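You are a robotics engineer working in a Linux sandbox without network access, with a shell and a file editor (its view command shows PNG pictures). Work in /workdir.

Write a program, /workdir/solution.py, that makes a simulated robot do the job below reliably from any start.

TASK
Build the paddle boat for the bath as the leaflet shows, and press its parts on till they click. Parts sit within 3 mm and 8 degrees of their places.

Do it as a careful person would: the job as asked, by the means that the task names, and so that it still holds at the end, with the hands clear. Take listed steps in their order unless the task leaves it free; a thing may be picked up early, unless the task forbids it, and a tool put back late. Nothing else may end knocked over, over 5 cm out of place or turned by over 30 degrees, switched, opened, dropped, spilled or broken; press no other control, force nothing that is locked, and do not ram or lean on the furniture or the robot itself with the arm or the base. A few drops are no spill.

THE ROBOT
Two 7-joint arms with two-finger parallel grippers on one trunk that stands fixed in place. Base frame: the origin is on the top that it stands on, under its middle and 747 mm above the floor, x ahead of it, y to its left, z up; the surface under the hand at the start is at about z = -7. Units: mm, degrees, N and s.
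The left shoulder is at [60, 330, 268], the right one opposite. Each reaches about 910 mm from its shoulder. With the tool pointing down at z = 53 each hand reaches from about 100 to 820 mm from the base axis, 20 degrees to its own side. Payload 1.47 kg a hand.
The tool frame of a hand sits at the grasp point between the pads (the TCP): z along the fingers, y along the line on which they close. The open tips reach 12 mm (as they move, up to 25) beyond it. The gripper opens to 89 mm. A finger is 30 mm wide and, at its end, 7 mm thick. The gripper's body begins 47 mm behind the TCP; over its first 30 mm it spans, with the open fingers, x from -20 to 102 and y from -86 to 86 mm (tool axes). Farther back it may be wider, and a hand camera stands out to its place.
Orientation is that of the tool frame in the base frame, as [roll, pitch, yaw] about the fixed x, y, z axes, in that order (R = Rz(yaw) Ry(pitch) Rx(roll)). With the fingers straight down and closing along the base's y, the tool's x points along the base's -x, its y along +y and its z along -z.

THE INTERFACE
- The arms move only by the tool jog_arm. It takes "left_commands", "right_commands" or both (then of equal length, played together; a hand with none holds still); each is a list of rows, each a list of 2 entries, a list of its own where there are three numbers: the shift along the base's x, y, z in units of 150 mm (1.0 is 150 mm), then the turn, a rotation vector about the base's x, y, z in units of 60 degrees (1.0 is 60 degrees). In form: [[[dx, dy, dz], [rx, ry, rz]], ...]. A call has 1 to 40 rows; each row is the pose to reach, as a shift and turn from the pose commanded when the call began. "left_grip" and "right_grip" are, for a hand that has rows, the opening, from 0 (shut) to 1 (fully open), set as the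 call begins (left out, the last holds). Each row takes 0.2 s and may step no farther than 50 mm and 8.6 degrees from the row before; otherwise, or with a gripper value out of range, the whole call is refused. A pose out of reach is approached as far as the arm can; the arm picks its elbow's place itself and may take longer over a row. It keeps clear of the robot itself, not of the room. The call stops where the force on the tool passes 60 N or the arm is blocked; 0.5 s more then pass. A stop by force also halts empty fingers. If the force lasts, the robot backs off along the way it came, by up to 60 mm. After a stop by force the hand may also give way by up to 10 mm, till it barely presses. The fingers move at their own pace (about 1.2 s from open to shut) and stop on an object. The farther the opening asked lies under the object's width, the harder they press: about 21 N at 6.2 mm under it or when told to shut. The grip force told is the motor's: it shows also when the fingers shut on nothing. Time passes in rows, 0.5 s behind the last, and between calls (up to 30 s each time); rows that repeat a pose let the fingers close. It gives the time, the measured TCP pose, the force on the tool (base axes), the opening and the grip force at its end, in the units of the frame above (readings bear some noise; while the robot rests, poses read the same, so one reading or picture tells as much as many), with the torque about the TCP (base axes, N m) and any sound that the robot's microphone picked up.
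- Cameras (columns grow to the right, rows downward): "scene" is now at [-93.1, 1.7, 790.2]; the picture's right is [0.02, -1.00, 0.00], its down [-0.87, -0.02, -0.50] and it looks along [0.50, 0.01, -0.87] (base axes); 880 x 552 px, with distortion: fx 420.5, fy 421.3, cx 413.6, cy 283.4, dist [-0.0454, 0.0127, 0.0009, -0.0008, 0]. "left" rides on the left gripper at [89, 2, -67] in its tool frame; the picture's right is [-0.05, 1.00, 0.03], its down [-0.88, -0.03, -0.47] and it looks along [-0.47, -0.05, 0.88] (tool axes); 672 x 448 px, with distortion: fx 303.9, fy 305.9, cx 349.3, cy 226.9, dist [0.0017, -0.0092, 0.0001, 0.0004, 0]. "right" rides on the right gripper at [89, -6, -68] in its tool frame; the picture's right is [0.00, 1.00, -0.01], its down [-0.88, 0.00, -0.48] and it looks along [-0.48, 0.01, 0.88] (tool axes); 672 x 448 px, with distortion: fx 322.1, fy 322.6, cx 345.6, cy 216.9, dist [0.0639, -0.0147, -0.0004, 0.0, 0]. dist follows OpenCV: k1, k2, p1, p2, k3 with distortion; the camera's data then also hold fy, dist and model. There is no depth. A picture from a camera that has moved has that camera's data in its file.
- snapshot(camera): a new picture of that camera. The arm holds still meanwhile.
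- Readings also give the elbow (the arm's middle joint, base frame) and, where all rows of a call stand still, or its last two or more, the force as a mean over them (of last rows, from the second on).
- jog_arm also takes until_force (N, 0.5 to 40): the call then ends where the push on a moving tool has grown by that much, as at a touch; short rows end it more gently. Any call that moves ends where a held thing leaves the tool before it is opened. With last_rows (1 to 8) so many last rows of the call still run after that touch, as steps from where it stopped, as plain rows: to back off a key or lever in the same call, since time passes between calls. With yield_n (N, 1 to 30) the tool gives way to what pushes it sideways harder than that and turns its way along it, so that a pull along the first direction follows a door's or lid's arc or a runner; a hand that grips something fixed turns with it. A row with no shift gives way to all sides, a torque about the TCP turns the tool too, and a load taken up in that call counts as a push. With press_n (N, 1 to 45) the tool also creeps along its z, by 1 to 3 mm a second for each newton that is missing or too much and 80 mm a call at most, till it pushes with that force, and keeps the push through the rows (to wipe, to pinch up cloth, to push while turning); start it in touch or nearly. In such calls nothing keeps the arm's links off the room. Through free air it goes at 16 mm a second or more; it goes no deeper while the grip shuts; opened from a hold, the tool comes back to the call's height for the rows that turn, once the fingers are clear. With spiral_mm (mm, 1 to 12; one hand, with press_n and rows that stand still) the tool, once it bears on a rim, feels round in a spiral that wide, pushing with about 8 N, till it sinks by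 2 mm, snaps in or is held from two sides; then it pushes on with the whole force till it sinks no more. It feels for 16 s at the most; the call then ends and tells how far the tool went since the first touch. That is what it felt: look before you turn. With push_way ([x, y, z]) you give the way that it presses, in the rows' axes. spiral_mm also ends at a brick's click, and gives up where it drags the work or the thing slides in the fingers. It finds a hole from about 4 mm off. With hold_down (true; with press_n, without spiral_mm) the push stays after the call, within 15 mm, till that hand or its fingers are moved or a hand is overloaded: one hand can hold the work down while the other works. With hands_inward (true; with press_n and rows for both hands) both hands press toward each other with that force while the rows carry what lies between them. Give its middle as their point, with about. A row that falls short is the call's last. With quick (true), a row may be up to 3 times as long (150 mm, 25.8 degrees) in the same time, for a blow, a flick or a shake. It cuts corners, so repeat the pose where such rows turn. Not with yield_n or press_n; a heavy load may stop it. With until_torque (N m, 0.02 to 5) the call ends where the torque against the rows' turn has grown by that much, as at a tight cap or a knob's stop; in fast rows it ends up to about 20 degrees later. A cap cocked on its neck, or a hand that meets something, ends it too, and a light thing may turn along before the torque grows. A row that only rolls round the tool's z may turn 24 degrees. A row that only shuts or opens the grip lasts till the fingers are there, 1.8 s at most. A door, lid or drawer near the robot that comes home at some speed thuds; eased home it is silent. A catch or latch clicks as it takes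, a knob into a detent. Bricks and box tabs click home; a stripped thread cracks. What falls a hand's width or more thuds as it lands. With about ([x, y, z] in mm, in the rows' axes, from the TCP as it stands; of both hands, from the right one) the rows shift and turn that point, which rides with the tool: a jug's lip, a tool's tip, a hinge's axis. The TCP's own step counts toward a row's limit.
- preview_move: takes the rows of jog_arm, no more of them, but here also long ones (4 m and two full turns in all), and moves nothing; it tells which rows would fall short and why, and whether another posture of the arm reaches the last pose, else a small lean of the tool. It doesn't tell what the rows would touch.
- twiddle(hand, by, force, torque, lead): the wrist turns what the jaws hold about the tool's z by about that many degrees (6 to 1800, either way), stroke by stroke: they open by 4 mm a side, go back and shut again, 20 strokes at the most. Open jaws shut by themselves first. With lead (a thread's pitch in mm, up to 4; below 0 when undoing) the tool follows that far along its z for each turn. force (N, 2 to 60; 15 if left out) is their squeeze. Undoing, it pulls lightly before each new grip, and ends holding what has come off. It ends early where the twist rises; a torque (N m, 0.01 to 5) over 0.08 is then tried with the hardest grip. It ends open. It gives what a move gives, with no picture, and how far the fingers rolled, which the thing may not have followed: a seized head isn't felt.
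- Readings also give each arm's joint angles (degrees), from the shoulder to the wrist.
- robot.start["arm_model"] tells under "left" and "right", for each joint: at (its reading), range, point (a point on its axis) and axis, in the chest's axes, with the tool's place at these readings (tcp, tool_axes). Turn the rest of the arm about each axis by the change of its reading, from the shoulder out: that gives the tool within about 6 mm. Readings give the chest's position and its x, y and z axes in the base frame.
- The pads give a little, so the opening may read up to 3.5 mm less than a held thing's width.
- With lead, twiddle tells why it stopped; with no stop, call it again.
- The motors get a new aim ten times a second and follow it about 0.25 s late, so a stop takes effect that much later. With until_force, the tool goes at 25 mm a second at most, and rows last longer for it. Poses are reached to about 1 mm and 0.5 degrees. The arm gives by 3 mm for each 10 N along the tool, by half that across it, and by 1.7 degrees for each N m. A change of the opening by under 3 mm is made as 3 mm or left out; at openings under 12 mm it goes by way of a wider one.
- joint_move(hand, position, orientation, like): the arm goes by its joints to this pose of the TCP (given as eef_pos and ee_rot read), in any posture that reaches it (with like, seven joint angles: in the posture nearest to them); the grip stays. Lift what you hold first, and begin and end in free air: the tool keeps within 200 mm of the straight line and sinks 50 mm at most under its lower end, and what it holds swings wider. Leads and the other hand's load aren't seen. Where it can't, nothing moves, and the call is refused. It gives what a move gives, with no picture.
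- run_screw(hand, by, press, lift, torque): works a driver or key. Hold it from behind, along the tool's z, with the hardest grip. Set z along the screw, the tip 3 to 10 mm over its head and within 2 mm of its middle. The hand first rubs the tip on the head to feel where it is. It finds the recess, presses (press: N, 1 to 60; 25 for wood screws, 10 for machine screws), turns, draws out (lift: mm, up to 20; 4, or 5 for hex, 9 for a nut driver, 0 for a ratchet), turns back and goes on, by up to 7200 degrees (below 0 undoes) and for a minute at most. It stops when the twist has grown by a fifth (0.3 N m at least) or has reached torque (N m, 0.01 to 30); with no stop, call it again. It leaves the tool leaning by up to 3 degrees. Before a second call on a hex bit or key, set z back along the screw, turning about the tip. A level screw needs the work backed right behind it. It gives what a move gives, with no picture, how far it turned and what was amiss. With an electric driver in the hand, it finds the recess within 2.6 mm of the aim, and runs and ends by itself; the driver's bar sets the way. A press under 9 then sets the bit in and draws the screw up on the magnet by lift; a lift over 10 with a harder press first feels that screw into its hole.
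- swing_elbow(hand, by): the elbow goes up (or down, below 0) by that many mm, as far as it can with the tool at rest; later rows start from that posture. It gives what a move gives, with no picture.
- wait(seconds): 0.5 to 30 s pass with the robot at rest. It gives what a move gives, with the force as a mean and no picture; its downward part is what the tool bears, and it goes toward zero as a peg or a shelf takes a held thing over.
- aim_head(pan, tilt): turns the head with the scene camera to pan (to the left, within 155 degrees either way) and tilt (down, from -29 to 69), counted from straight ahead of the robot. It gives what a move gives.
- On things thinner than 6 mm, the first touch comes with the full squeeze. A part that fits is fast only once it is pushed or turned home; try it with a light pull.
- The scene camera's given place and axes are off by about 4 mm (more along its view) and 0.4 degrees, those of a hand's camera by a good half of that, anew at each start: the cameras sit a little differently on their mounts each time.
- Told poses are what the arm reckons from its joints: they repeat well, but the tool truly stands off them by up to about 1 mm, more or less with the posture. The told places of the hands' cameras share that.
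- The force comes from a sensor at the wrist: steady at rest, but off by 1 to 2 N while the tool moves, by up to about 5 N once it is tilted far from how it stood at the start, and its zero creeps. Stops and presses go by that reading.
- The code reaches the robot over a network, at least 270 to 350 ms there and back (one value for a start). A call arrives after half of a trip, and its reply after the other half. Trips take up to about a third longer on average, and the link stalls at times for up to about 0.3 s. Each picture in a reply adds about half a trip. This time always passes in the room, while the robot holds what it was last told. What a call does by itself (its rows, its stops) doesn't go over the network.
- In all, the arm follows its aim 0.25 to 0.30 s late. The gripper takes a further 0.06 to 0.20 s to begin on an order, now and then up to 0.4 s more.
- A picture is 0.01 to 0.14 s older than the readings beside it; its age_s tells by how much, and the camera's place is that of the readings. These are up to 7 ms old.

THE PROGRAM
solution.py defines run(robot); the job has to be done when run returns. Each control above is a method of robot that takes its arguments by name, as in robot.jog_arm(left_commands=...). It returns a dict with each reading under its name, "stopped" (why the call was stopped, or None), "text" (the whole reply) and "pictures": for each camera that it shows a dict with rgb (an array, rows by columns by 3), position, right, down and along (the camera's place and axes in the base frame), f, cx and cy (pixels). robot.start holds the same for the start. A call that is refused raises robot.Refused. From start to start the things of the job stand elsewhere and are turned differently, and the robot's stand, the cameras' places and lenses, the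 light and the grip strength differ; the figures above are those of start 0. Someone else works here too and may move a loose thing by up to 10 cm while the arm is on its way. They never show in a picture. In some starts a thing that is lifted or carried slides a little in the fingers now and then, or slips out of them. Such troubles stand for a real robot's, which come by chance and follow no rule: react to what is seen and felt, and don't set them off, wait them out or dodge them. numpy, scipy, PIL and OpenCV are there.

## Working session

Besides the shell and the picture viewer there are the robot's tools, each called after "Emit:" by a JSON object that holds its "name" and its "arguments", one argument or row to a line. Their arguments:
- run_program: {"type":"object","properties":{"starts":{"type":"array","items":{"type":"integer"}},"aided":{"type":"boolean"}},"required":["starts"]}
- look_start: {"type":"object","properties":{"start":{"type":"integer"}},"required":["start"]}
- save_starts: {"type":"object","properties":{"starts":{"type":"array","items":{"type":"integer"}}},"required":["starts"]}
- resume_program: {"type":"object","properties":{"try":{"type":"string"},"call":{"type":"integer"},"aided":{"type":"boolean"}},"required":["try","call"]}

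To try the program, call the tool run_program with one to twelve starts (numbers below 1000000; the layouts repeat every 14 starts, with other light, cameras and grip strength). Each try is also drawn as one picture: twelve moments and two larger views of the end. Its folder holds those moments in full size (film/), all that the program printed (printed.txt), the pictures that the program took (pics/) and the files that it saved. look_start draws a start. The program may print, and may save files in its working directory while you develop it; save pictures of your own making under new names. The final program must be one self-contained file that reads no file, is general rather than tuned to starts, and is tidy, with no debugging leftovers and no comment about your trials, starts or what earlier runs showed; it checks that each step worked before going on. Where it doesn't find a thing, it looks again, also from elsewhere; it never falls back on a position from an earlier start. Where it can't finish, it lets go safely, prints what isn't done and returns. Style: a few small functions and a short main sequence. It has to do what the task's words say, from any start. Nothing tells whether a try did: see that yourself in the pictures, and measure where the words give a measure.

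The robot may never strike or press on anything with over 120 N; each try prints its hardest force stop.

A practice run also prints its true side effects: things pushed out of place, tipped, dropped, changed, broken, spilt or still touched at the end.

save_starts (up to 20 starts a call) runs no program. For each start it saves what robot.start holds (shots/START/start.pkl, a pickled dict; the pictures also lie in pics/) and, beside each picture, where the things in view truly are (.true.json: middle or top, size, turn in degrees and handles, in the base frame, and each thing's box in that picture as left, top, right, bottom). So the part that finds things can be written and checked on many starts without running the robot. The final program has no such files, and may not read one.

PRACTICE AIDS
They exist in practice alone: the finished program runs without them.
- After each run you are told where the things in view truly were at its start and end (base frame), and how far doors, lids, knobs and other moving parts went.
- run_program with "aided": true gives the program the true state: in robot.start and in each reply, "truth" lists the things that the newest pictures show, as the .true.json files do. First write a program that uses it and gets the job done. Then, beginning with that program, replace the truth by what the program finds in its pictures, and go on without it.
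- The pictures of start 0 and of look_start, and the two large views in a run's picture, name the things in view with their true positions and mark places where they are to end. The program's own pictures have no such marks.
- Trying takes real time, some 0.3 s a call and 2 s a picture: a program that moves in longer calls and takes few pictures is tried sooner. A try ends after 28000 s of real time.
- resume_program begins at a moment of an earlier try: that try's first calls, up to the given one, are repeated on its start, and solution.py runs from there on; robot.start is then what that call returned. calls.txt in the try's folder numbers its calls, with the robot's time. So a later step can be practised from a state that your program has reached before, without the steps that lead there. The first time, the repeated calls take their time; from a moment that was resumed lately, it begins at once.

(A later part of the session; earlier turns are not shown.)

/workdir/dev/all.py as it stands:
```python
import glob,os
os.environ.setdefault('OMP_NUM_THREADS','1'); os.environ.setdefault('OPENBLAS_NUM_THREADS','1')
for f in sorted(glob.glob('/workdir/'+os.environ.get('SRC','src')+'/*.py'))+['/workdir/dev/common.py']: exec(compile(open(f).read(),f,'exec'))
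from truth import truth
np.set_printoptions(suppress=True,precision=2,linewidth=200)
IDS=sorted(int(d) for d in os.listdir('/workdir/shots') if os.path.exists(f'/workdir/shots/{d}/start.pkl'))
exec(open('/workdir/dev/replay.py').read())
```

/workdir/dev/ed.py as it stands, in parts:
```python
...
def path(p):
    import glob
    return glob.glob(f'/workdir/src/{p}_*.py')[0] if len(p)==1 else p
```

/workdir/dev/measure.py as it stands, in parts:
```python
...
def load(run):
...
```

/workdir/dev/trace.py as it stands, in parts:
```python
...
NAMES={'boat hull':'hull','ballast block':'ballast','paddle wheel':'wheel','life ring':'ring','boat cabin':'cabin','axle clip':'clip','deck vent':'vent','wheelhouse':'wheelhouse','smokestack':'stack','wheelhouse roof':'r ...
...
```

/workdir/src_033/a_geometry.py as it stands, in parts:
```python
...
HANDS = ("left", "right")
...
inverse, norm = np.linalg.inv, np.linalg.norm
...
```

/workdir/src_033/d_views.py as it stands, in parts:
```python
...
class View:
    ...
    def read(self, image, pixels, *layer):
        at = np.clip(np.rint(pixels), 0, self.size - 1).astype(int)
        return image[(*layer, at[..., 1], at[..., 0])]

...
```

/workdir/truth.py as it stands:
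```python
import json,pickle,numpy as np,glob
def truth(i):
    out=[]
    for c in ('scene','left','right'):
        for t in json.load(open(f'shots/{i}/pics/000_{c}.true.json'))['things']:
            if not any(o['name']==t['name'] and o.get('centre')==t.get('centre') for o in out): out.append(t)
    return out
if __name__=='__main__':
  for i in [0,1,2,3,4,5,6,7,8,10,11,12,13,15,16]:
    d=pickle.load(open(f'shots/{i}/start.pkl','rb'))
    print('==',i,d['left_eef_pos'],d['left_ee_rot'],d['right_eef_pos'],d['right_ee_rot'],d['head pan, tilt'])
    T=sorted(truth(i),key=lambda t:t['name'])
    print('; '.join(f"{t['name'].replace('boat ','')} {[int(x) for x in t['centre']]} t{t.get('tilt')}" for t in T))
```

```bash
cd /workdir && cat > dev/t99.py <<'E'
# moves of parts that the robot didn't make
exec(open('dev/all.py').read())
n=0
for d in sorted(glob.glob('runs/*/log.pkl')):
    run=d.split('/')[1]
    if os.path.exists(f'runs/{run}/resumed.pkl') or run<'014': continue
    log=pickle.load(open(d,'rb'))[1]; last={}; out=[]; n+=1
    low=[(k,np.array(r[h+'_eef_pos'])) for k,(nm,a,r) in enumerate(log) if nm!='snapshot' and not isinstance(r,str) for h in HANDS if r[h+'_eef_pos'][2]<75 and 3<r[h+'_gripper_width'] and r[h+'_grip_force']>10]
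    for k,(nm,a,r) in enumerate(log):
        if nm!='snapshot': continue
        for t in r.get('truth',[]):
            if 'centre' not in t or 'clip' in t['name'] or 'vent' in t['name']: continue
            c=np.array(t['centre'])
            if t['name'] in last:
                k0,c0=last[t['name']]
                if norm(c-c0)>15 and c0[2]<35 and not any(k0<=j<=k and norm((p-c0)[:2])<45 for j,p in low): out.append(f"{NAMES.get(t['name'],t['name'])}@{k} {c0.astype(int)}>{(c-c0).astype(int)}")
            last[t['name']]=(k,c)
    print(run,len(log),*out,sep='  ')
E
python3 dev/t99.py; cat dev/t86.py
```

```text
014_start1  938  folded pajama top@6 [ 532 -363   30]>[  0   8 -21]  folded pajama top@10 [ 532 -355    9]>[ 0 -8 21]  folded pajama top@10 [ 532 -363   30]>[  0   8 -21]  folded pajama top@28 [ 532 -355    9]>[ 0 -8 21]  folded pajama top@30 [ 532 -363   30]>[  0   8 -21]  folded pajama top@32 [ 532 -355    9]>[ 0 -8 21]  folded pajama top@32 [ 532 -363   30]>[  0   8 -21]  folded pajama top@36 [ 532 -355    9]>[ 0 -8 21]  folded pajama top@36 [ 532 -363   30]>[  0   8 -21]  folded pajama top@40 [ 532 -355    9]>[ 0 -8 21]  folded pajama top@40 [ 532 -363   30]>[  0   8 -21]  folded pajama top@69 [ 532 -355    9]>[ 0 -8 21]  folded pajama top@82 [ 532 -363   30]>[  0   8 -21]  folded pajama top@84 [ 532 -355    9]>[ 0 -8 21]  folded pajama top@84 [ 532 -363   30]>[  0   8 -21]  folded pajama top@86 [ 532 -355    9]>[ 0 -8 21]  folded pajama top@86 [ 532 -363   30]>[  0   8 -21]  folded pajama top@92 [ 532 -355    9]>[ 0 -8 21]  folded pajama top@92 [ 532 -363   30]>[  0   8 -21]  folded pajama top@98 [ 532 -355    9]>[ 0 -8 21]  folded pajama top@100 [ 532 -363   30]>[  0   8 -21]  folded pajama top@109 [ 532 -355    9]>[ 0 -8 21]  folded pajama top@298 [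 532 -363   30]>[  0   8 -21]  folded pajama top@300 [ 532 -355    9]>[ 0 -8 21]  folded pajama top@300 [ 532 -363   30]>[  0   8 -21]  folded pajama top@303 [ 532 -355    9]>[ 0 -8 21]  folded pajama top@303 [ 532 -363   30]>[  0   8 -21]  folded pajama top@309 [ 532 -355    9]>[ 0 -8 21]  folded pajama top@319 [ 532 -363   30]>[  0   8 -21]  folded pajama top@333 [ 532 -355    9]>[ 0 -8 21]  folded pajama top@333 [ 532 -363   30]>[  0   8 -21]  folded pajama top@335 [ 532 -355    9]>[ 0 -8 21]  folded pajama top@335 [ 532 -363   30]>[  0   8 -21]  folded pajama top@337 [ 532 -355    9]>[ 0 -8 21]  folded pajama top@337 [ 532 -363   30]>[  0   8 -21]  folded pajama top@343 [ 532 -355    9]>[ 0 -8 21]  folded pajama top@343 [ 532 -363   30]>[  0   8 -21]  folded pajama top@345 [ 532 -355    9]>[ 0 -8 21]  folded pajama top@345 [ 532 -363   30]>[  0   8 -21]  folded pajama top@364 [ 532 -355    9]>[ 0 -8 21]  folded pajama top@364 [ 532 -363   30]>[  0   8 -21]  folded pajama top@367 [ 532 -355    9]>[ 0 -8 21]  folded pajama top@392 [ 532 -363   30]>[  0   8 -21]  folded pajama top@394 [ 532 -355    9]>[ 0 -8 21]  folded pajama top@394 [ 532 -363   30]>[  0   8 -21]  folded pajama top@437 [ 532 -355    9]>[ 0 -8 21]  folded pajama top@513 [ 532 -363   30]>[  0   8 -21]  folded pajama top@515 [ 532 -355    9]>[ 0 -8 21]  folded pajama top@515 [ 532 -363   30]>[  0   8 -21]  folded pajama top@517 [ 532 -355    9]>[ 0 -8 21]  folded pajama top@545 [ 532 -363   30]>[  0   8 -21]  folded pajama top@551 [ 532 -355    9]>[ 0 -8 21]  folded pajama top@588 [ 532 -363   30]>[  0   8 -21]  folded pajama top@590 [ 532 -355    9]>[ 0 -8 21]  folded pajama top@590 [ 532 -363   30]>[  0   8 -21]  folded pajama top@592 [ 532 -355    9]>[ 0 -8 21]  folded pajama top@592 [ 532 -363   30]>[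  0   8 -21]  folded pajama top@634 [ 532 -355    9]>[ 0 -8 21]  folded pajama top@651 [ 532 -363   30]>[  0   8 -21]  folded pajama top@653 [ 532 -355    9]>[ 0 -8 21]  folded pajama top@653 [ 532 -363   30]>[  0   8 -21]  folded pajama top@655 [ 532 -355    9]>[ 0 -8 21]  folded pajama top@655 [ 532 -363   30]>[  0   8 -21]  folded pajama top@677 [ 532 -355    9]>[ 0 -8 21]  folded pajama top@677 [ 532 -363   30]>[  0   8 -21]  folded pajama top@679 [ 532 -355    9]>[ 0 -8 21]  folded pajama top@679 [ 532 -363   30]>[  0   8 -21]  folded pajama top@681 [ 532 -355    9]>[ 0 -8 21]  folded pajama top@681 [ 532 -363   30]>[  0   8 -21]  folded pajama top@688 [ 532 -355    9]>[ 0 -8 21]  folded pajama top@694 [ 532 -363   30]>[  0   8 -21]  folded pajama top@696 [ 532 -355    9]>[ 0 -8 21]  folded pajama top@696 [ 532 -363   30]>[  0   8 -21]  folded pajama top@698 [ 532 -355    9]>[ 0 -8 21]  folded pajama top@698 [ 532 -363   30]>[  0   8 -21]  folded pajama top@748 [ 532 -355    9]>[ 0 -8 21]  folded pajama top@750 [ 532 -363   30]>[  0   8 -21]  folded pajama top@752 [ 532 -355    9]>[ 0 -8 21]  folded pajama top@752 [ 532 -363   30]>[  0   8 -21]  folded pajama top@776 [ 532 -355    9]>[ 0 -8 21]  folded pajama top@778 [ 532 -363   30]>[  0   8 -21]  folded pajama top@784 [ 532 -355    9]>[ 0 -8 21]  folded pajama top@784 [ 532 -363   30]>[  0   8 -21]  folded pajama top@786 [ 532 -355    9]>[ 0 -8 21]  folded pajama top@786 [ 532 -363   30]>[  0   8 -21]  folded pajama top@791 [ 532 -355    9]>[ 0 -8 21]  folded pajama top@791 [ 532 -363   30]>[  0   8 -21]  folded pajama top@797 [ 532 -355    9]>[ 0 -8 21]  folded pajama top@797 [ 532 -363   30]>[  0   8 -21]  folded pajama top@803 [ 532 -355    9]>[ 0 -8 21]  folded pajama top@803 [ 532 -363   30]>[  0   8 -21]  folded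 pajama top@805 [ 532 -355    9]>[ 0 -8 21]  folded pajama top@807 [ 532 -363   30]>[  0   8 -21]  folded pajama top@813 [ 532 -355    9]>[ 0 -8 21]  folded pajama top@819 [ 532 -363   30]>[  0   8 -21]  folded pajama top@821 [ 532 -355    9]>[ 0 -8 21]  folded pajama top@838 [ 532 -363   30]>[  0   8 -21]  folded pajama top@840 [ 532 -355    9]>[ 0 -8 21]  folded pajama top@864 [ 532 -363   30]>[  0   8 -21]  folded pajama top@869 [ 532 -355    9]>[ 0 -8 21]  folded pajama top@881 [ 532 -363   30]>[  0   8 -21]  folded pajama top@883 [ 532 -355    9]>[ 0 -8 21]  folded pajama top@883 [ 532 -363   30]>[  0   8 -21]  folded pajama top@885 [ 532 -355    9]>[ 0 -8 21]  folded pajama top@897 [ 532 -363   30]>[  0   8 -21]  folded pajama top@899 [ 532 -355    9]>[ 0 -8 21]  folded pajama top@899 [ 532 -363   30]>[  0   8 -21]  folded pajama top@904 [ 532 -355    9]>[ 0 -8 21]  folded pajama top@916 [ 532 -363   30]>[  0   8 -21]  folded pajama top@918 [ 532 -355    9]>[ 0 -8 21]
014_start4  747
015_start16  871
015_start27  331  folded pajama top@31 [ 596 -229   23]>[ -2   7 -21]  folded pajama top@90 [ 594 -222    2]>[ 2 -7 21]  folded pajama top@90 [ 596 -229   23]>[ -2   7 -21]  folded pajama top@96 [ 594 -222    2]>[ 2 -7 21]  folded pajama top@96 [ 596 -229   23]>[ -2   7 -21]  folded pajama top@239 [ 594 -222    2]>[ 2 -7 21]  folded pajama top@239 [ 596 -229   23]>[ -2   7 -21]  folded pajama top@241 [ 594 -222    2]>[ 2 -7 21]  folded pajama top@241 [ 596 -229   23]>[ -2   7 -21]  folded pajama top@265 [ 594 -222    2]>[ 2 -7 21]  folded pajama top@265 [ 596 -229   23]>[ -2   7 -21]  folded pajama top@267 [ 594 -222    2]>[ 2 -7 21]  folded pajama top@267 [ 596 -229   23]>[ -2   7 -21]  folded pajama top@291 [ 594 -222    2]>[ 2 -7 21]  folded pajama top@291 [ 596 -229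   23]>[ -2   7 -21]  folded pajama top@293 [ 594 -222    2]>[ 2 -7 21]  folded pajama top@293 [ 596 -229   23]>[ -2   7 -21]  folded pajama top@317 [ 594 -222    2]>[ 2 -7 21]  folded pajama top@317 [ 596 -229   23]>[ -2   7 -21]  folded pajama top@319 [ 594 -222    2]>[ 2 -7 21]  folded pajama top@319 [ 596 -229   23]>[ -2   7 -21]
016_start19  63
016_start34  628  hull@62 [ 536 -153   26]>[-27  15   0]
017_start0  276
017_start19  1062  folded pajama top@71 [ 562 -280   29]>[ -1   8 -21]  folded pajama top@176 [ 561 -272    8]>[ 1 -8 21]
017_start25  300  wheel@204 [375 485  34]>[-125 -427   83]
017_start27  374  folded pajama top@31 [ 596 -229   23]>[ -2   7 -21]  folded pajama top@94 [ 594 -222    2]>[ 2 -7 21]  folded pajama top@217 [ 596 -229   23]>[ -2   7 -21]  folded pajama top@219 [ 594 -222    2]>[ 2 -7 21]  folded pajama top@219 [ 596 -229   23]>[ -2   7 -21]  folded pajama top@226 [ 594 -222    2]>[ 2 -7 21]  folded pajama top@226 [ 596 -229   23]>[ -2   7 -21]  folded pajama top@228 [ 594 -222    2]>[ 2 -7 21]  folded pajama top@228 [ 596 -229   23]>[ -2   7 -21]  folded pajama top@230 [ 594 -222    2]>[ 2 -7 21]  folded pajama top@230 [ 596 -229   23]>[ -2   7 -21]  folded pajama top@236 [ 594 -222    2]>[ 2 -7 21]  folded pajama top@236 [ 596 -229   23]>[ -2   7 -21]  folded pajama top@253 [ 594 -222    2]>[ 2 -7 21]
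021_start0  858  wheel@169 [956 172  23]>[-617 -223   88]
021_start19  814  folded pajama top@71 [ 562 -280   29]>[ -1   8 -21]  folded pajama top@79 [ 561 -272    8]>[ 1 -8 21]
021_start25  1108  folded pajama top@866 [ 605 -204   30]>[ -2   7 -21]  folded pajama top@868 [ 603 -197    9]>[ 2 -7 21]  folded pajama top@868 [ 605 -204   30]>[ -2   7 -21]  folded pajama top@870 [ 603 -197    9]>[ 2 -7 21]  folded pajama top@870 [ 605 -204   30]>[ -2   7 -21]  folded pajama top@876 [ 603 -197    9]>[ 2 -7 21]  folded pajama top@876 [ 605 -204   30]>[ -2   7 -21]
021_start27  973  folded pajama top@31 [ 596 -229   23]>[ -2   7 -21]  folded pajama top@96 [ 594 -222    2]>[ 2 -7 21]  folded pajama top@226 [ 596 -229   23]>[ -2   7 -21]  folded pajama top@228 [ 594 -222    2]>[ 2 -7 21]  folded pajama top@228 [ 596 -229   23]>[ -2   7 -21]  folded pajama top@235 [ 594 -222    2]>[ 2 -7 21]  folded pajama top@235 [ 596 -229   23]>[ -2   7 -21]  folded pajama top@237 [ 594 -222    2]>[ 2 -7 21]  folded pajama top@237 [ 596 -229   23]>[ -2   7 -21]  folded pajama top@239 [ 594 -222    2]>[ 2 -7 21]  folded pajama top@239 [ 596 -229   23]>[ -2   7 -21]  folded pajama top@245 [ 594 -222    2]>[ 2 -7 21]  folded pajama top@245 [ 596 -229   23]>[ -2   7 -21]  folded pajama top@263 [ 594 -222    2]>[ 2 -7 21]  folded pajama top@316 [ 596 -229   23]>[ -2   7 -21]  folded pajama top@318 [ 594 -222    2]>[ 2 -7 21]  folded pajama top@318 [ 596 -229   23]>[ -2   7 -21]  folded pajama top@324 [ 594 -222    2]>[ 2 -7 21]  folded pajama top@332 [ 596 -229   23]>[ -2   7 -21]  folded pajama top@488 [ 594 -222    2]>[ 2 -7 21]
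022_start21  438  folded pajama top@31 [ 606 -229   27]>[ -2   7 -21]  folded pajama top@258 [ 604 -222    6]>[ 2 -7 21]  folded pajama top@258 [ 606 -229   27]>[ -2   7 -21]  folded pajama top@260 [ 604 -222    6]>[ 2 -7 21]  folded pajama top@260 [ 606 -229   27]>[ -2   7 -21]  folded pajama top@267 [ 604 -222    6]>[ 2 -7 21]  folded pajama top@267 [ 606 -229   27]>[ -2   7 -21]  folded pajama top@295 [ 604 -222    6]>[ 2 -7 21]  folded pajama top@295 [ 606 -229   27]>[ -2   7 -21]  folded pajama top@303 [ 604 -222    6]>[ 2 -7 21]  folded pajama top@321 [ 606 -229   27]>[ -2   7 -21]  folded pajama top@333 [ 604 -222    6]>[ 2 -7 21]
022_start22  872
022_start25  620  wheel@185 [360 470  34]>[-110 -414   82]  mast@483 [432  84  15]>[  90 -132   -7]
022_start27  992  folded pajama top@31 [ 596 -229   23]>[ -2   7 -21]  folded pajama top@231 [ 594 -222    2]>[ 2 -7 21]  folded pajama top@231 [ 596 -229   23]>[ -2   7 -21]  folded pajama top@233 [ 594 -222    2]>[ 2 -7 21]  folded pajama top@233 [ 596 -229   23]>[ -2   7 -21]  folded pajama top@240 [ 594 -222    2]>[ 2 -7 21]  folded pajama top@240 [ 596 -229   23]>[ -2   7 -21]  folded pajama top@242 [ 594 -222    2]>[ 2 -7 21]  folded pajama top@242 [ 596 -229   23]>[ -2   7 -21]  folded pajama top@244 [ 594 -222    2]>[ 2 -7 21]  folded pajama top@244 [ 596 -229   23]>[ -2   7 -21]  folded pajama top@250 [ 594 -222    2]>[ 2 -7 21]  folded pajama top@250 [ 596 -229   23]>[ -2   7 -21]  folded pajama top@258 [ 594 -222    2]>[ 2 -7 21]  folded pajama top@268 [ 596 -229   23]>[ -2   7 -21]  folded pajama top@268 [ 594 -222    2]>[ 2 -7 21]  folded pajama top@271 [ 596 -229   23]>[ -2   7 -21]  folded pajama top@271 [ 594 -222    2]>[ 2 -7 21]  folded pajama top@320 [ 596 -229   23]>[ -2   7 -21]  folded pajama top@322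 [ 594 -222    2]>[ 2 -7 21]  folded pajama top@322 [ 596 -229   23]>[ -2   7 -21]  folded pajama top@336 [ 594 -222    2]>[ 2 -7 21]  folded pajama top@336 [ 596 -229   23]>[ -2   7 -21]  folded pajama top@374 [ 594 -222    2]>[ 2 -7 21]  folded pajama top@382 [ 596 -229   23]>[ -2   7 -21]  folded pajama top@823 [ 594 -222    2]>[ 2 -7 21]  folded pajama top@912 [ 596 -229   23]>[ -2   7 -21]  folded pajama top@920 [ 594 -222    2]>[ 2 -7 21]  folded pajama top@920 [ 596 -229   23]>[ -2   7 -21]  folded pajama top@923 [ 594 -222    2]>[ 2 -7 21]  folded pajama top@946 [ 596 -229   23]>[ -2   7 -21]  folded pajama top@955 [ 594 -222    2]>[ 2 -7 21]
022_start29  1354  folded pajama top@10 [ 532 -363   30]>[  0   8 -21]  folded pajama top@28 [ 532 -355    9]>[ 0 -8 21]  folded pajama top@917 [ 532 -363   30]>[  0   8 -21]  folded pajama top@941 [ 532 -355    9]>[ 0 -8 21]  folded pajama top@941 [ 532 -363   30]>[  0   8 -21]  folded pajama top@959 [ 532 -355    9]>[ 0 -8 21]  folded pajama top@959 [ 532 -363   30]>[  0   8 -21]  folded pajama top@961 [ 532 -355    9]>[ 0 -8 21]  folded pajama top@961 [ 532 -363   30]>[  0   8 -21]  folded pajama top@967 [ 532 -355    9]>[ 0 -8 21]  folded pajama top@985 [ 532 -363   30]>[  0   8 -21]  folded pajama top@1014 [ 532 -355    9]>[ 0 -8 21]  folded pajama top@1034 [ 532 -363   30]>[  0   8 -21]  folded pajama top@1054 [ 532 -355    9]>[ 0 -8 21]  folded pajama top@1098 [ 532 -363   30]>[  0   8 -21]  folded pajama top@1100 [ 532 -355    9]>[ 0 -8 21]  folded pajama top@1100 [ 532 -363   30]>[  0   8 -21]  folded pajama top@1126 [ 532 -355    9]>[ 0 -8 21]  folded pajama top@1147 [ 532 -363   30]>[  0   8 -21]  folded pajama top@1149 [ 532 -355    9]>[ 0 -8 21]  folded pajama top@1149 [ 532 -363   30]>[  0   8 -21]  folded pajama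 top@1170 [ 532 -355    9]>[ 0 -8 21]  folded pajama top@1170 [ 532 -363   30]>[  0   8 -21]  folded pajama top@1172 [ 532 -355    9]>[ 0 -8 21]  folded pajama top@1172 [ 532 -363   30]>[  0   8 -21]  folded pajama top@1192 [ 532 -355    9]>[ 0 -8 21]  folded pajama top@1210 [ 532 -363   30]>[  0   8 -21]  folded pajama top@1212 [ 532 -355    9]>[ 0 -8 21]  folded pajama top@1227 [ 532 -363   30]>[  0   8 -21]  folded pajama top@1243 [ 532 -355    9]>[ 0 -8 21]  folded pajama top@1266 [ 532 -363   30]>[  0   8 -21]  folded pajama top@1268 [ 532 -355    9]>[ 0 -8 21]  folded pajama top@1313 [ 532 -363   30]>[  0   8 -21]  folded pajama top@1315 [ 532 -355    9]>[ 0 -8 21]  folded pajama top@1315 [ 532 -363   30]>[  0   8 -21]  folded pajama top@1335 [ 532 -355    9]>[ 0 -8 21]  folded pajama top@1335 [ 532 -363   30]>[  0   8 -21]
022_start31  973  folded pajama top@355 [ 579 -272   25]>[ -1   8 -21]  folded pajama top@728 [ 578 -264    4]>[ 1 -8 21]  folded pajama top@730 [ 579 -272   25]>[ -1   8 -21]  folded pajama top@735 [ 578 -264    4]>[ 1 -8 21]  folded pajama top@735 [ 579 -272   25]>[ -1   8 -21]  flag@857 [351 660   6]>[-11 -14   0]
022_start32  552  wheel@188 [670  40  28]>[27 77  1]
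022_start34  824  wheelhouse@821 [496 -95  19]>[49 36  0]
023_start16  264
023_start22  259
023_start29  255  folded pajama top@10 [ 532 -363   30]>[  0   8 -21]  folded pajama top@28 [ 532 -355    9]>[ 0 -8 21]  folded pajama top@71 [ 532 -363   30]>[  0   8 -21]  folded pajama top@87 [ 532 -355    9]>[ 0 -8 21]  folded pajama top@87 [ 532 -363   30]>[  0   8 -21]  folded pajama top@89 [ 532 -355    9]>[ 0 -8 21]  folded pajama top@89 [ 532 -363   30]>[  0   8 -21]  folded pajama top@104 [ 532 -355    9]>[ 0 -8 21]  folded pajama top@104 [ 532 -363   30]>[  0   8 -21]  folded pajama top@112 [ 532 -355    9]>[ 0 -8 21]  folded pajama top@114 [ 532 -363   30]>[  0   8 -21]  folded pajama top@117 [ 532 -355    9]>[ 0 -8 21]  folded pajama top@126 [ 532 -363   30]>[  0   8 -21]  folded pajama top@134 [ 532 -355    9]>[ 0 -8 21]  folded pajama top@134 [ 532 -363   30]>[  0   8 -21]  folded pajama top@136 [ 532 -355    9]>[ 0 -8 21]  folded pajama top@161 [ 532 -363   30]>[  0   8 -21]  folded pajama top@182 [ 532 -355    9]>[ 0 -8 21]  folded pajama top@182 [ 532 -363   30]>[  0   8 -21]  folded pajama top@184 [ 532 -355    9]>[ 0 -8 21]  folded pajama top@184 [ 532 -363   30]>[  0   8 -21]  folded pajama top@190 [ 532 -355    9]>[ 0 -8 21]  folded pajama top@190 [ 532 -363   30]>[  0   8 -21]  folded pajama top@199 [ 532 -355    9]>[ 0 -8 21]  folded pajama top@199 [ 532 -363   30]>[  0   8 -21]  folded pajama top@207 [ 532 -355    9]>[ 0 -8 21]  folded pajama top@207 [ 532 -363   30]>[  0   8 -21]  folded pajama top@209 [ 532 -355    9]>[ 0 -8 21]  folded pajama top@220 [ 532 -363   30]>[  0   8 -21]  folded pajama top@228 [ 532 -355    9]>[ 0 -8 21]  folded pajama top@228 [ 532 -363   30]>[  0   8 -21]  folded pajama top@230 [ 532 -355    9]>[ 0 -8 21]  folded pajama top@252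 [ 532 -363   30]>[  0   8 -21]
< truncated lines 26-31 >
...  folded pajama top@792 [ 532 -363   30]>[  0   8 -21]  folded pajama top@806 [ 532 -355    9]>[ 0 -8 21]  folded pajama top@818 [ 532 -363   30]>[  0   8 -21]  folded pajama top@820 [ 532 -355    9]>[ 0 -8 21]  folded pajama top@820 [ 532 -363   30]>[  0   8 -21]  folded pajama top@829 [ 532 -355    9]>[ 0 -8 21]  folded pajama top@829 [ 532 -363   30]>[  0   8 -21]  folded pajama top@838 [ 532 -355    9]>[ 0 -8 21]  folded pajama top@838 [ 532 -363   30]>[  0   8 -21]  folded pajama top@841 [ 532 -355    9]>[ 0 -8 21]  folded pajama top@841 [ 532 -363   30]>[  0   8 -21]  folded pajama top@843 [ 532 -355    9]>[ 0 -8 21]  folded pajama top@862 [ 532 -363   30]>[  0   8 -21]  folded pajama top@864 [ 532 -355    9]>[ 0 -8 21]  folded pajama top@864 [ 532 -363   30]>[  0   8 -21]  folded pajama top@866 [ 532 -355    9]>[ 0 -8 21]
027_start46  253
027_start48  1355  cabin@344 [ 400 -282   16]>[-67 -10   0]
028_start0  147
028_start1  207  folded pajama top@6 [ 532 -363   30]>[  0   8 -21]  folded pajama top@10 [ 532 -355    9]>[ 0 -8 21]  folded pajama top@10 [ 532 -363   30]>[  0   8 -21]  folded pajama top@28 [ 532 -355    9]>[ 0 -8 21]  folded pajama top@30 [ 532 -363   30]>[  0   8 -21]  folded pajama top@32 [ 532 -355    9]>[ 0 -8 21]  folded pajama top@32 [ 532 -363   30]>[  0   8 -21]  folded pajama top@36 [ 532 -355    9]>[ 0 -8 21]  folded pajama top@36 [ 532 -363   30]>[  0   8 -21]  folded pajama top@40 [ 532 -355    9]>[ 0 -8 21]  folded pajama top@40 [ 532 -363   30]>[  0   8 -21]  folded pajama top@71 [ 532 -355    9]>[ 0 -8 21]  folded pajama top@71 [ 532 -363   30]>[  0   8 -21]  folded pajama top@87 [ 532 -355    9]>[ 0 -8 21]  folded pajama top@99 [ 532 -363   30]>[  0   8 -21]  folded pajama top@108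 [ 532 -355    9]>[ 0 -8 21]  folded pajama top@110 [ 532 -363   30]>[  0   8 -21]
028_start21  197  folded pajama top@31 [ 606 -229   27]>[ -2   7 -21]  folded pajama top@196 [ 604 -222    6]>[ 2 -7 21]
028_start32  250
029_start44  1075
029_start45  840  flag@189 [434 204   9]>[-56 -44  -3]
029_start49  967  folded pajama top@290 [ 606 -229   27]>[ -2   7 -21]  folded pajama top@297 [ 604 -222    6]>[ 2 -7 21]  folded pajama top@299 [ 606 -229   27]>[ -2   7 -21]  folded pajama top@302 [ 604 -222    6]>[ 2 -7 21]  folded pajama top@327 [ 606 -229   27]>[ -2   7 -21]  folded pajama top@354 [ 604 -222    6]>[ 2 -7 21]  folded pajama top@357 [ 606 -229   27]>[ -2   7 -21]  folded pajama top@376 [ 604 -222    6]>[ 2 -7 21]  crown@646 [125 478   3]>[-12 -59   0]
029_start50  878
029_start52  1172
029_start55  867  folded pajama top@31 [ 596 -229   23]>[ -2   7 -21]  folded pajama top@102 [ 594 -222    2]>[ 2 -7 21]  folded pajama top@102 [ 596 -229   23]>[ -2   7 -21]  folded pajama top@225 [ 594 -222    2]>[ 2 -7 21]  folded pajama top@225 [ 596 -229   23]>[ -2   7 -21]  folded pajama top@227 [ 594 -222    2]>[ 2 -7 21]  folded pajama top@227 [ 596 -229   23]>[ -2   7 -21]  folded pajama top@234 [ 594 -222    2]>[ 2 -7 21]  folded pajama top@234 [ 596 -229   23]>[ -2   7 -21]  folded pajama top@236 [ 594 -222    2]>[ 2 -7 21]  folded pajama top@236 [ 596 -229   23]>[ -2   7 -21]  folded pajama top@238 [ 594 -222    2]>[ 2 -7 21]  folded pajama top@238 [ 596 -229   23]>[ -2   7 -21]  folded pajama top@240 [ 594 -222    2]>[ 2 -7 21]  folded pajama top@265 [ 596 -229   23]>[ -2   7 -21]  folded pajama top@265 [ 594 -222    2]>[ 2 -7 21]  folded pajama top@268 [ 596 -229   23]>[ -2   7 -21]  folded pajama top@268 [ 594 -222    2]>[ 2 -7 21]  folded pajama top@282 [ 596 -229   23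]>[ -2   7 -21]  folded pajama top@284 [ 594 -222    2]>[ 2 -7 21]  folded pajama top@284 [ 596 -229   23]>[ -2   7 -21]  folded pajama top@312 [ 594 -222    2]>[ 2 -7 21]  folded pajama top@312 [ 596 -229   23]>[ -2   7 -21]  folded pajama top@314 [ 594 -222    2]>[ 2 -7 21]  duck@698 [444 129  23]>[-12  62   0]  folded pajama top@808 [ 596 -229   23]>[ -2   7 -21]  folded pajama top@852 [ 594 -222    2]>[ 2 -7 21]  folded pajama top@852 [ 596 -229   23]>[ -2   7 -21]
029_start60  868
029_start84  145
032_start47  1227  folded pajama top@413 [ 562 -280   29]>[ -1   8 -21]  folded pajama top@415 [ 561 -272    8]>[ 1 -8 21]  folded pajama top@415 [ 562 -280   29]>[ -1   8 -21]  folded pajama top@418 [ 561 -272    8]>[ 1 -8 21]  folded pajama top@418 [ 562 -280   29]>[ -1   8 -21]  folded pajama top@420 [ 561 -272    8]>[ 1 -8 21]  folded pajama top@420 [ 562 -280   29]>[ -1   8 -21]  folded pajama top@422 [ 561 -272    8]>[ 1 -8 21]  folded pajama top@428 [ 562 -280   29]>[ -1   8 -21]  folded pajama top@430 [ 561 -272    8]>[ 1 -8 21]  folded pajama top@430 [ 562 -280   29]>[ -1   8 -21]  folded pajama top@433 [ 561 -272    8]>[ 1 -8 21]  folded pajama top@433 [ 562 -280   29]>[ -1   8 -21]  folded pajama top@435 [ 561 -272    8]>[ 1 -8 21]  folded pajama top@435 [ 562 -280   29]>[ -1   8 -21]  folded pajama top@437 [ 561 -272    8]>[ 1 -8 21]  folded pajama top@437 [ 562 -280   29]>[ -1   8 -21]  folded pajama top@439 [ 561 -272    8]>[ 1 -8 21]  folded pajama top@439 [ 562 -280   29]>[ -1   8 -21]  folded pajama top@461 [ 561 -272    8]>[ 1 -8 21]  folded pajama top@463 [ 562 -280   29]>[ -1   8 -21]  folded pajama top@466 [ 561 -272    8]>[ 1 -8 21]  folded pajama top@466 [ 562 -280   29]>[ -1   8 -21]  folded pajama top@543 [ 561 -272    8]>[ 1 -8 21]  folded pajama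 top@543 [ 562 -280   29]>[ -1   8 -21]  wheelhouse@813 [233 771  14]>[-91  32   0]
032_start53  989  wheel@196 [361 469  34]>[-110 -415   82]
032_start54  1234
032_start57  870  folded pajama top@10 [ 532 -363   30]>[  0   8 -21]  folded pajama top@30 [ 532 -355    9]>[ 0 -8 21]
032_start59  987  folded pajama top@838 [ 579 -272   25]>[ -1   7 -21]  folded pajama top@840 [ 578 -265    4]>[ 1 -7 21]  folded pajama top@840 [ 579 -272   25]>[ -1   7 -21]
032_start62  930
032_start69  1003  folded pajama top@30 [ 596 -229   23]>[ -2   7 -21]  folded pajama top@49 [ 594 -222    2]>[ 2 -7 21]  folded pajama top@229 [ 596 -229   23]>[ -2   7 -21]  folded pajama top@231 [ 594 -222    2]>[ 2 -7 21]  folded pajama top@231 [ 596 -229   23]>[ -2   7 -21]  folded pajama top@238 [ 594 -222    2]>[ 2 -7 21]  folded pajama top@238 [ 596 -229   23]>[ -2   7 -21]  folded pajama top@243 [ 594 -222    2]>[ 2 -7 21]  folded pajama top@243 [ 596 -229   23]>[ -2   7 -21]  folded pajama top@245 [ 594 -222    2]>[ 2 -7 21]  folded pajama top@245 [ 596 -229   23]>[ -2   7 -21]  folded pajama top@247 [ 594 -222    2]>[ 2 -7 21]  folded pajama top@247 [ 596 -229   23]>[ -2   7 -21]  folded pajama top@252 [ 594 -222    2]>[ 2 -7 21]  folded pajama top@252 [ 596 -229   23]>[ -2   7 -21]  folded pajama top@302 [ 594 -222    2]>[ 2 -7 21]  folded pajama top@302 [ 596 -229   23]>[ -2   7 -21]  folded pajama top@304 [ 594 -222    2]>[ 2 -7 21]  folded pajama top@304 [ 596 -229   23]>[ -2   7 -21]  folded pajama top@332 [ 594 -222    2]>[ 2 -7 21]  folded pajama top@332 [ 596 -229   23]>[ -2   7 -21]  folded pajama top@831 [ 594 -222    2]>[ 2 -7 21]  folded pajama top@831 [ 596 -229   23]>[ -2   7 -21]  folded pajama top@935 [ 594 -222    2]>[ 2 -7 21]  folded pajama top@935 [ 596 -229   23]>[ -2   7 -21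]  folded pajama top@954 [ 594 -222    2]>[ 2 -7 21]  folded pajama top@954 [ 596 -229   23]>[ -2   7 -21]  folded pajama top@956 [ 594 -222    2]>[ 2 -7 21]  folded pajama top@956 [ 596 -229   23]>[ -2   7 -21]
032_start98  1417
033_start58  901  ballast@129 [316 146  20]>[-42 -66   0]
033_start61  978  folded pajama top@74 [ 562 -280   29]>[ -1   8 -21]  folded pajama top@82 [ 561 -272    8]>[ 1 -8 21]  folded pajama top@216 [ 562 -280   29]>[ -1   8 -21]  folded pajama top@242 [ 561 -272    8]>[ 1 -8 21]  folded pajama top@242 [ 562 -280   29]>[ -1   8 -21]  folded pajama top@244 [ 561 -272    8]>[ 1 -8 21]  folded pajama top@244 [ 562 -280   29]>[ -1   8 -21]  folded pajama top@251 [ 561 -272    8]>[ 1 -8 21]  folded pajama top@251 [ 562 -280   29]>[ -1   8 -21]  folded pajama top@253 [ 561 -272    8]>[ 1 -8 21]  folded pajama top@253 [ 562 -280   29]>[ -1   8 -21]  folded pajama top@256 [ 561 -272    8]>[ 1 -8 21]  folded pajama top@317 [ 562 -280   29]>[ -1   8 -21]  folded pajama top@319 [ 561 -272    8]>[ 1 -8 21]  folded pajama top@319 [ 562 -280   29]>[ -1   8 -21]  folded pajama top@324 [ 561 -272    8]>[ 1 -8 21]  folded pajama top@332 [ 562 -280   29]>[ -1   8 -21]  folded pajama top@474 [ 561 -272    8]>[ 1 -8 21]  folded pajama top@476 [ 562 -280   29]>[ -1   8 -21]  folded pajama top@479 [ 561 -272    8]>[ 1 -8 21]  folded pajama top@489 [ 562 -280   29]>[ -1   8 -21]  crown@669 [268 572  12]>[ 29 -54   0]
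033_start63  1426  folded pajama top@393 [ 606 -229   27]>[ -2   7 -21]  folded pajama top@395 [ 604 -222    6]>[ 2 -7 21]  folded pajama top@395 [ 606 -229   27]>[ -2   7 -21]  folded pajama top@402 [ 604 -222    6]>[ 2 -7 21]  folded pajama top@402 [ 606 -229   27]>[ -2   7 -21]  folded pajama top@404 [ 604 -222    6]>[ 2 -7 21]  folded pajama top@404 [ 606 -229   27]>[ -2   7 -21]  folded pajama top@406 [ 604 -222    6]>[ 2 -7 21]  folded pajama top@406 [ 606 -229   27]>[ -2   7 -21]  folded pajama top@427 [ 604 -222    6]>[ 2 -7 21]  folded pajama top@437 [ 606 -229   27]>[ -2   7 -21]  folded pajama top@469 [ 604 -222    6]>[ 2 -7 21]  folded pajama top@469 [ 606 -229   27]>[ -2   7 -21]  folded pajama top@471 [ 604 -222    6]>[ 2 -7 21]  folded pajama top@471 [ 606 -229   27]>[ -2   7 -21]  folded pajama top@487 [ 604 -222    6]>[ 2 -7 21]  folded pajama top@495 [ 606 -229   27]>[ -2   7 -21]  folded pajama top@498 [ 604 -222    6]>[ 2 -7 21]  folded pajama top@509 [ 606 -229   27]>[ -2   7 -21]  folded pajama top@519 [ 604 -222    6]>[ 2 -7 21]  folded pajama top@522 [ 606 -229   27]>[ -2   7 -21]  folded pajama top@532 [ 604 -222    6]>[ 2 -7 21]  folded pajama top@573 [ 606 -229   27]>[ -2   7 -21]  folded pajama top@601 [ 604 -222    6]>[ 2 -7 21]
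033_start64  979
033_start67  970  folded pajama top@30 [ 605 -204   30]>[ -2   8 -21]  ballast@137 [182 616  22]>[75  4  0]  folded pajama top@545 [ 603 -196    9]>[ 2 -8 21]  folded pajama top@549 [ 605 -204   30]>[ -2   8 -21]  folded pajama top@915 [ 603 -196    9]>[ 2 -8 21]  folded pajama top@934 [ 605 -204   30]>[ -2   8 -21]
033_start68  699  ballast@113 [ 342 -157   13]>[ 63 -57   0]
033_start83  993  folded pajama top@31 [ 596 -229   23]>[ -2   7 -21]  folded pajama top@51 [ 594 -222    2]>[ 2 -7 21]  folded pajama top@95 [ 596 -229   23]>[ -2   7 -21]  folded pajama top@103 [ 594 -222    2]>[ 2 -7 21]  folded pajama top@103 [ 596 -229   23]>[ -2   7 -21]  folded pajama top@219 [ 594 -222    2]>[ 2 -7 21]  folded pajama top@219 [ 596 -229   23]>[ -2   7 -21]  folded pajama top@221 [ 594 -222    2]>[ 2 -7 21]  folded pajama top@221 [ 596 -229   23]>[ -2   7 -21]  folded pajama top@230 [ 594 -222    2]>[ 2 -7 21]  folded pajama top@230 [ 596 -229   23]>[ -2   7 -21]  folded pajama top@232 [ 594 -222    2]>[ 2 -7 21]  folded pajama top@232 [ 596 -229   23]>[ -2   7 -21]  folded pajama top@234 [ 594 -222    2]>[ 2 -7 21]  folded pajama top@236 [ 596 -229   23]>[ -2   7 -21]  folded pajama top@241 [ 594 -222    2]>[ 2 -7 21]  folded pajama top@241 [ 596 -229   23]>[ -2   7 -21]  folded pajama top@259 [ 594 -222    2]>[ 2 -7 21]  folded pajama top@263 [ 596 -229   23]>[ -2   7 -21]  folded pajama top@263 [ 594 -222    2]>[ 2 -7 21]  folded pajama top@289 [ 596 -229   23]>[ -2   7 -21]  folded pajama top@292 [ 594 -222    2]>[ 2 -7 21]  folded pajama top@292 [ 596 -229   23]>[ -2   7 -21]  folded pajama top@320 [ 594 -222    2]>[ 2 -7 21]  folded pajama top@320 [ 596 -229   23]>[ -2   7 -21]  folded pajama top@322 [ 594 -222    2]>[ 2 -7 21]  folded pajama top@322 [ 596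 -229   23]>[ -2   7 -21]  folded pajama top@336 [ 594 -222    2]>[ 2 -7 21]  folded pajama top@789 [ 596 -229   23]>[ -2   7 -21]  folded pajama top@794 [ 594 -222    2]>[ 2 -7 21]  folded pajama top@941 [ 596 -229   23]>[ -2   7 -21]  folded pajama top@960 [ 594 -222    2]>[ 2 -7 21]  folded pajama top@960 [ 596 -229   23]>[ -2   7 -21]  folded pajama top@962 [ 594 -222    2]>[ 2 -7 21]  folded pajama top@962 [ 596 -229   23]>[ -2   7 -21]  folded pajama top@965 [ 594 -222    2]>[ 2 -7 21]  folded pajama top@965 [ 596 -229   23]>[ -2   7 -21]
# parts at the leaflet's foot
exec(open('dev/all.py').read())
def bench_of(run,call=None):
    start,log=load_log(run); b=Bench(types.SimpleNamespace(start=start)); restore(b,run,call); return b
def leaning(b,p,turn,x):
    at=resting(p.shape,levelled(b.leaflet)@turn,[*apply(b.leaflet,(x,0,0))[:2],b.board[2,3]-7])
    c=apply(inverse(b.leaflet@pose(turn=(60,0,0))),apply(at,p.shape.corners))
    at=pose(unit(b.leaflet[:3,1])*c[:,2].min()/0.866)@at
    return b.grounded(p.shape,at)
cases={'roof':[pose(turn=(58,0,0)),pose(turn=(58,0,0))@yawed(90),pose(turn=(238,0,0))],'ring':[pose(turn=(58,0,0))],'crown':[pose(turn=(58,0,0)),pose(turn=(238,0,0))],
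 'vent':[pose(turn=(0,83.5,0))],'stack':[pose(turn=(0,90,0))],'mast':[pose(turn=(0,94.7,0))],'duck':[pose(turn=(0,98,0))@yawed(180)],'clip':[pose(),pose(turn=(90,0,0)),pose(turn=(-90,0,0))],'flag':[pose(turn=(0,90,0))@yawed(97),pose(turn=(0,90,0))@yawed(200)],'wheelhouse':[pose(turn=(58,0,0))]}
for run in sys.argv[1:]:
    S=pickle.load(open(f'runs/{run}/states.pkl','rb'))
    for name,turns in cases.items():
        b=bench_of(run); k=[p.name for p in b.parts].index(name)
        calls=[c for c in S if not S[c][3][k][1]]; restore(b,run,max(calls)); p=b.parts[k]; out=[]
        for turn in turns:
            for x in (-120,150):
                p.at=leaning(b,p,turn,x); t0=time.time(); plan=plan_staging(b,p,b.hull.at,85)
                out.append(f'{plan.cost:.0f}'+(f'/{lean(-plan.pick.tool):.0f}>L{lean(plan.goal):.0f}' if plan.hand else ''))
        print(run,name,*out,flush=True)
```

```bash
cd /workdir && ls && ls src && wc -l src/*.py && cat build.sh && ls runs | tail -20
```

```text
build.sh
dev
mont.py
pics
runs
shots
solution.py
src
src_011
src_014
src_016
src_018
src_021
src_022
src_026
src_027
src_028
src_029
src_032
src_033
start0
truth.py
v
a_geometry.py
b_shapes.py
c_parts.py
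d_views.py
e_finding.py
f_arm.py
g_hand.py
h_bench.py
i_moving.py
j_survey.py
k_grasps.py
l_skills.py
   83 src/a_geometry.py
  101 src/b_shapes.py
  128 src/c_parts.py
  142 src/d_views.py
  156 src/e_finding.py
  138 src/f_arm.py
   96 src/g_hand.py
  184 src/h_bench.py
  118 src/i_moving.py
  226 src/j_survey.py
  208 src/k_grasps.py
  402 src/l_skills.py
 1982 total
#!/bin/sh
# build.sh [dev tail files...]
cd /workdir; cat src/*.py "$@" > solution.py; python3 -m py_compile solution.py; rm -rf __pycache__; wc -l solution.py
029_start84
030_start55
031_start45
032_start47
032_start53
032_start54
032_start57
032_start59
032_start62
032_start69
032_start98
033_start58
033_start61
033_start63
033_start64
033_start67
033_start68
033_start83
035_start68
036_start63
```

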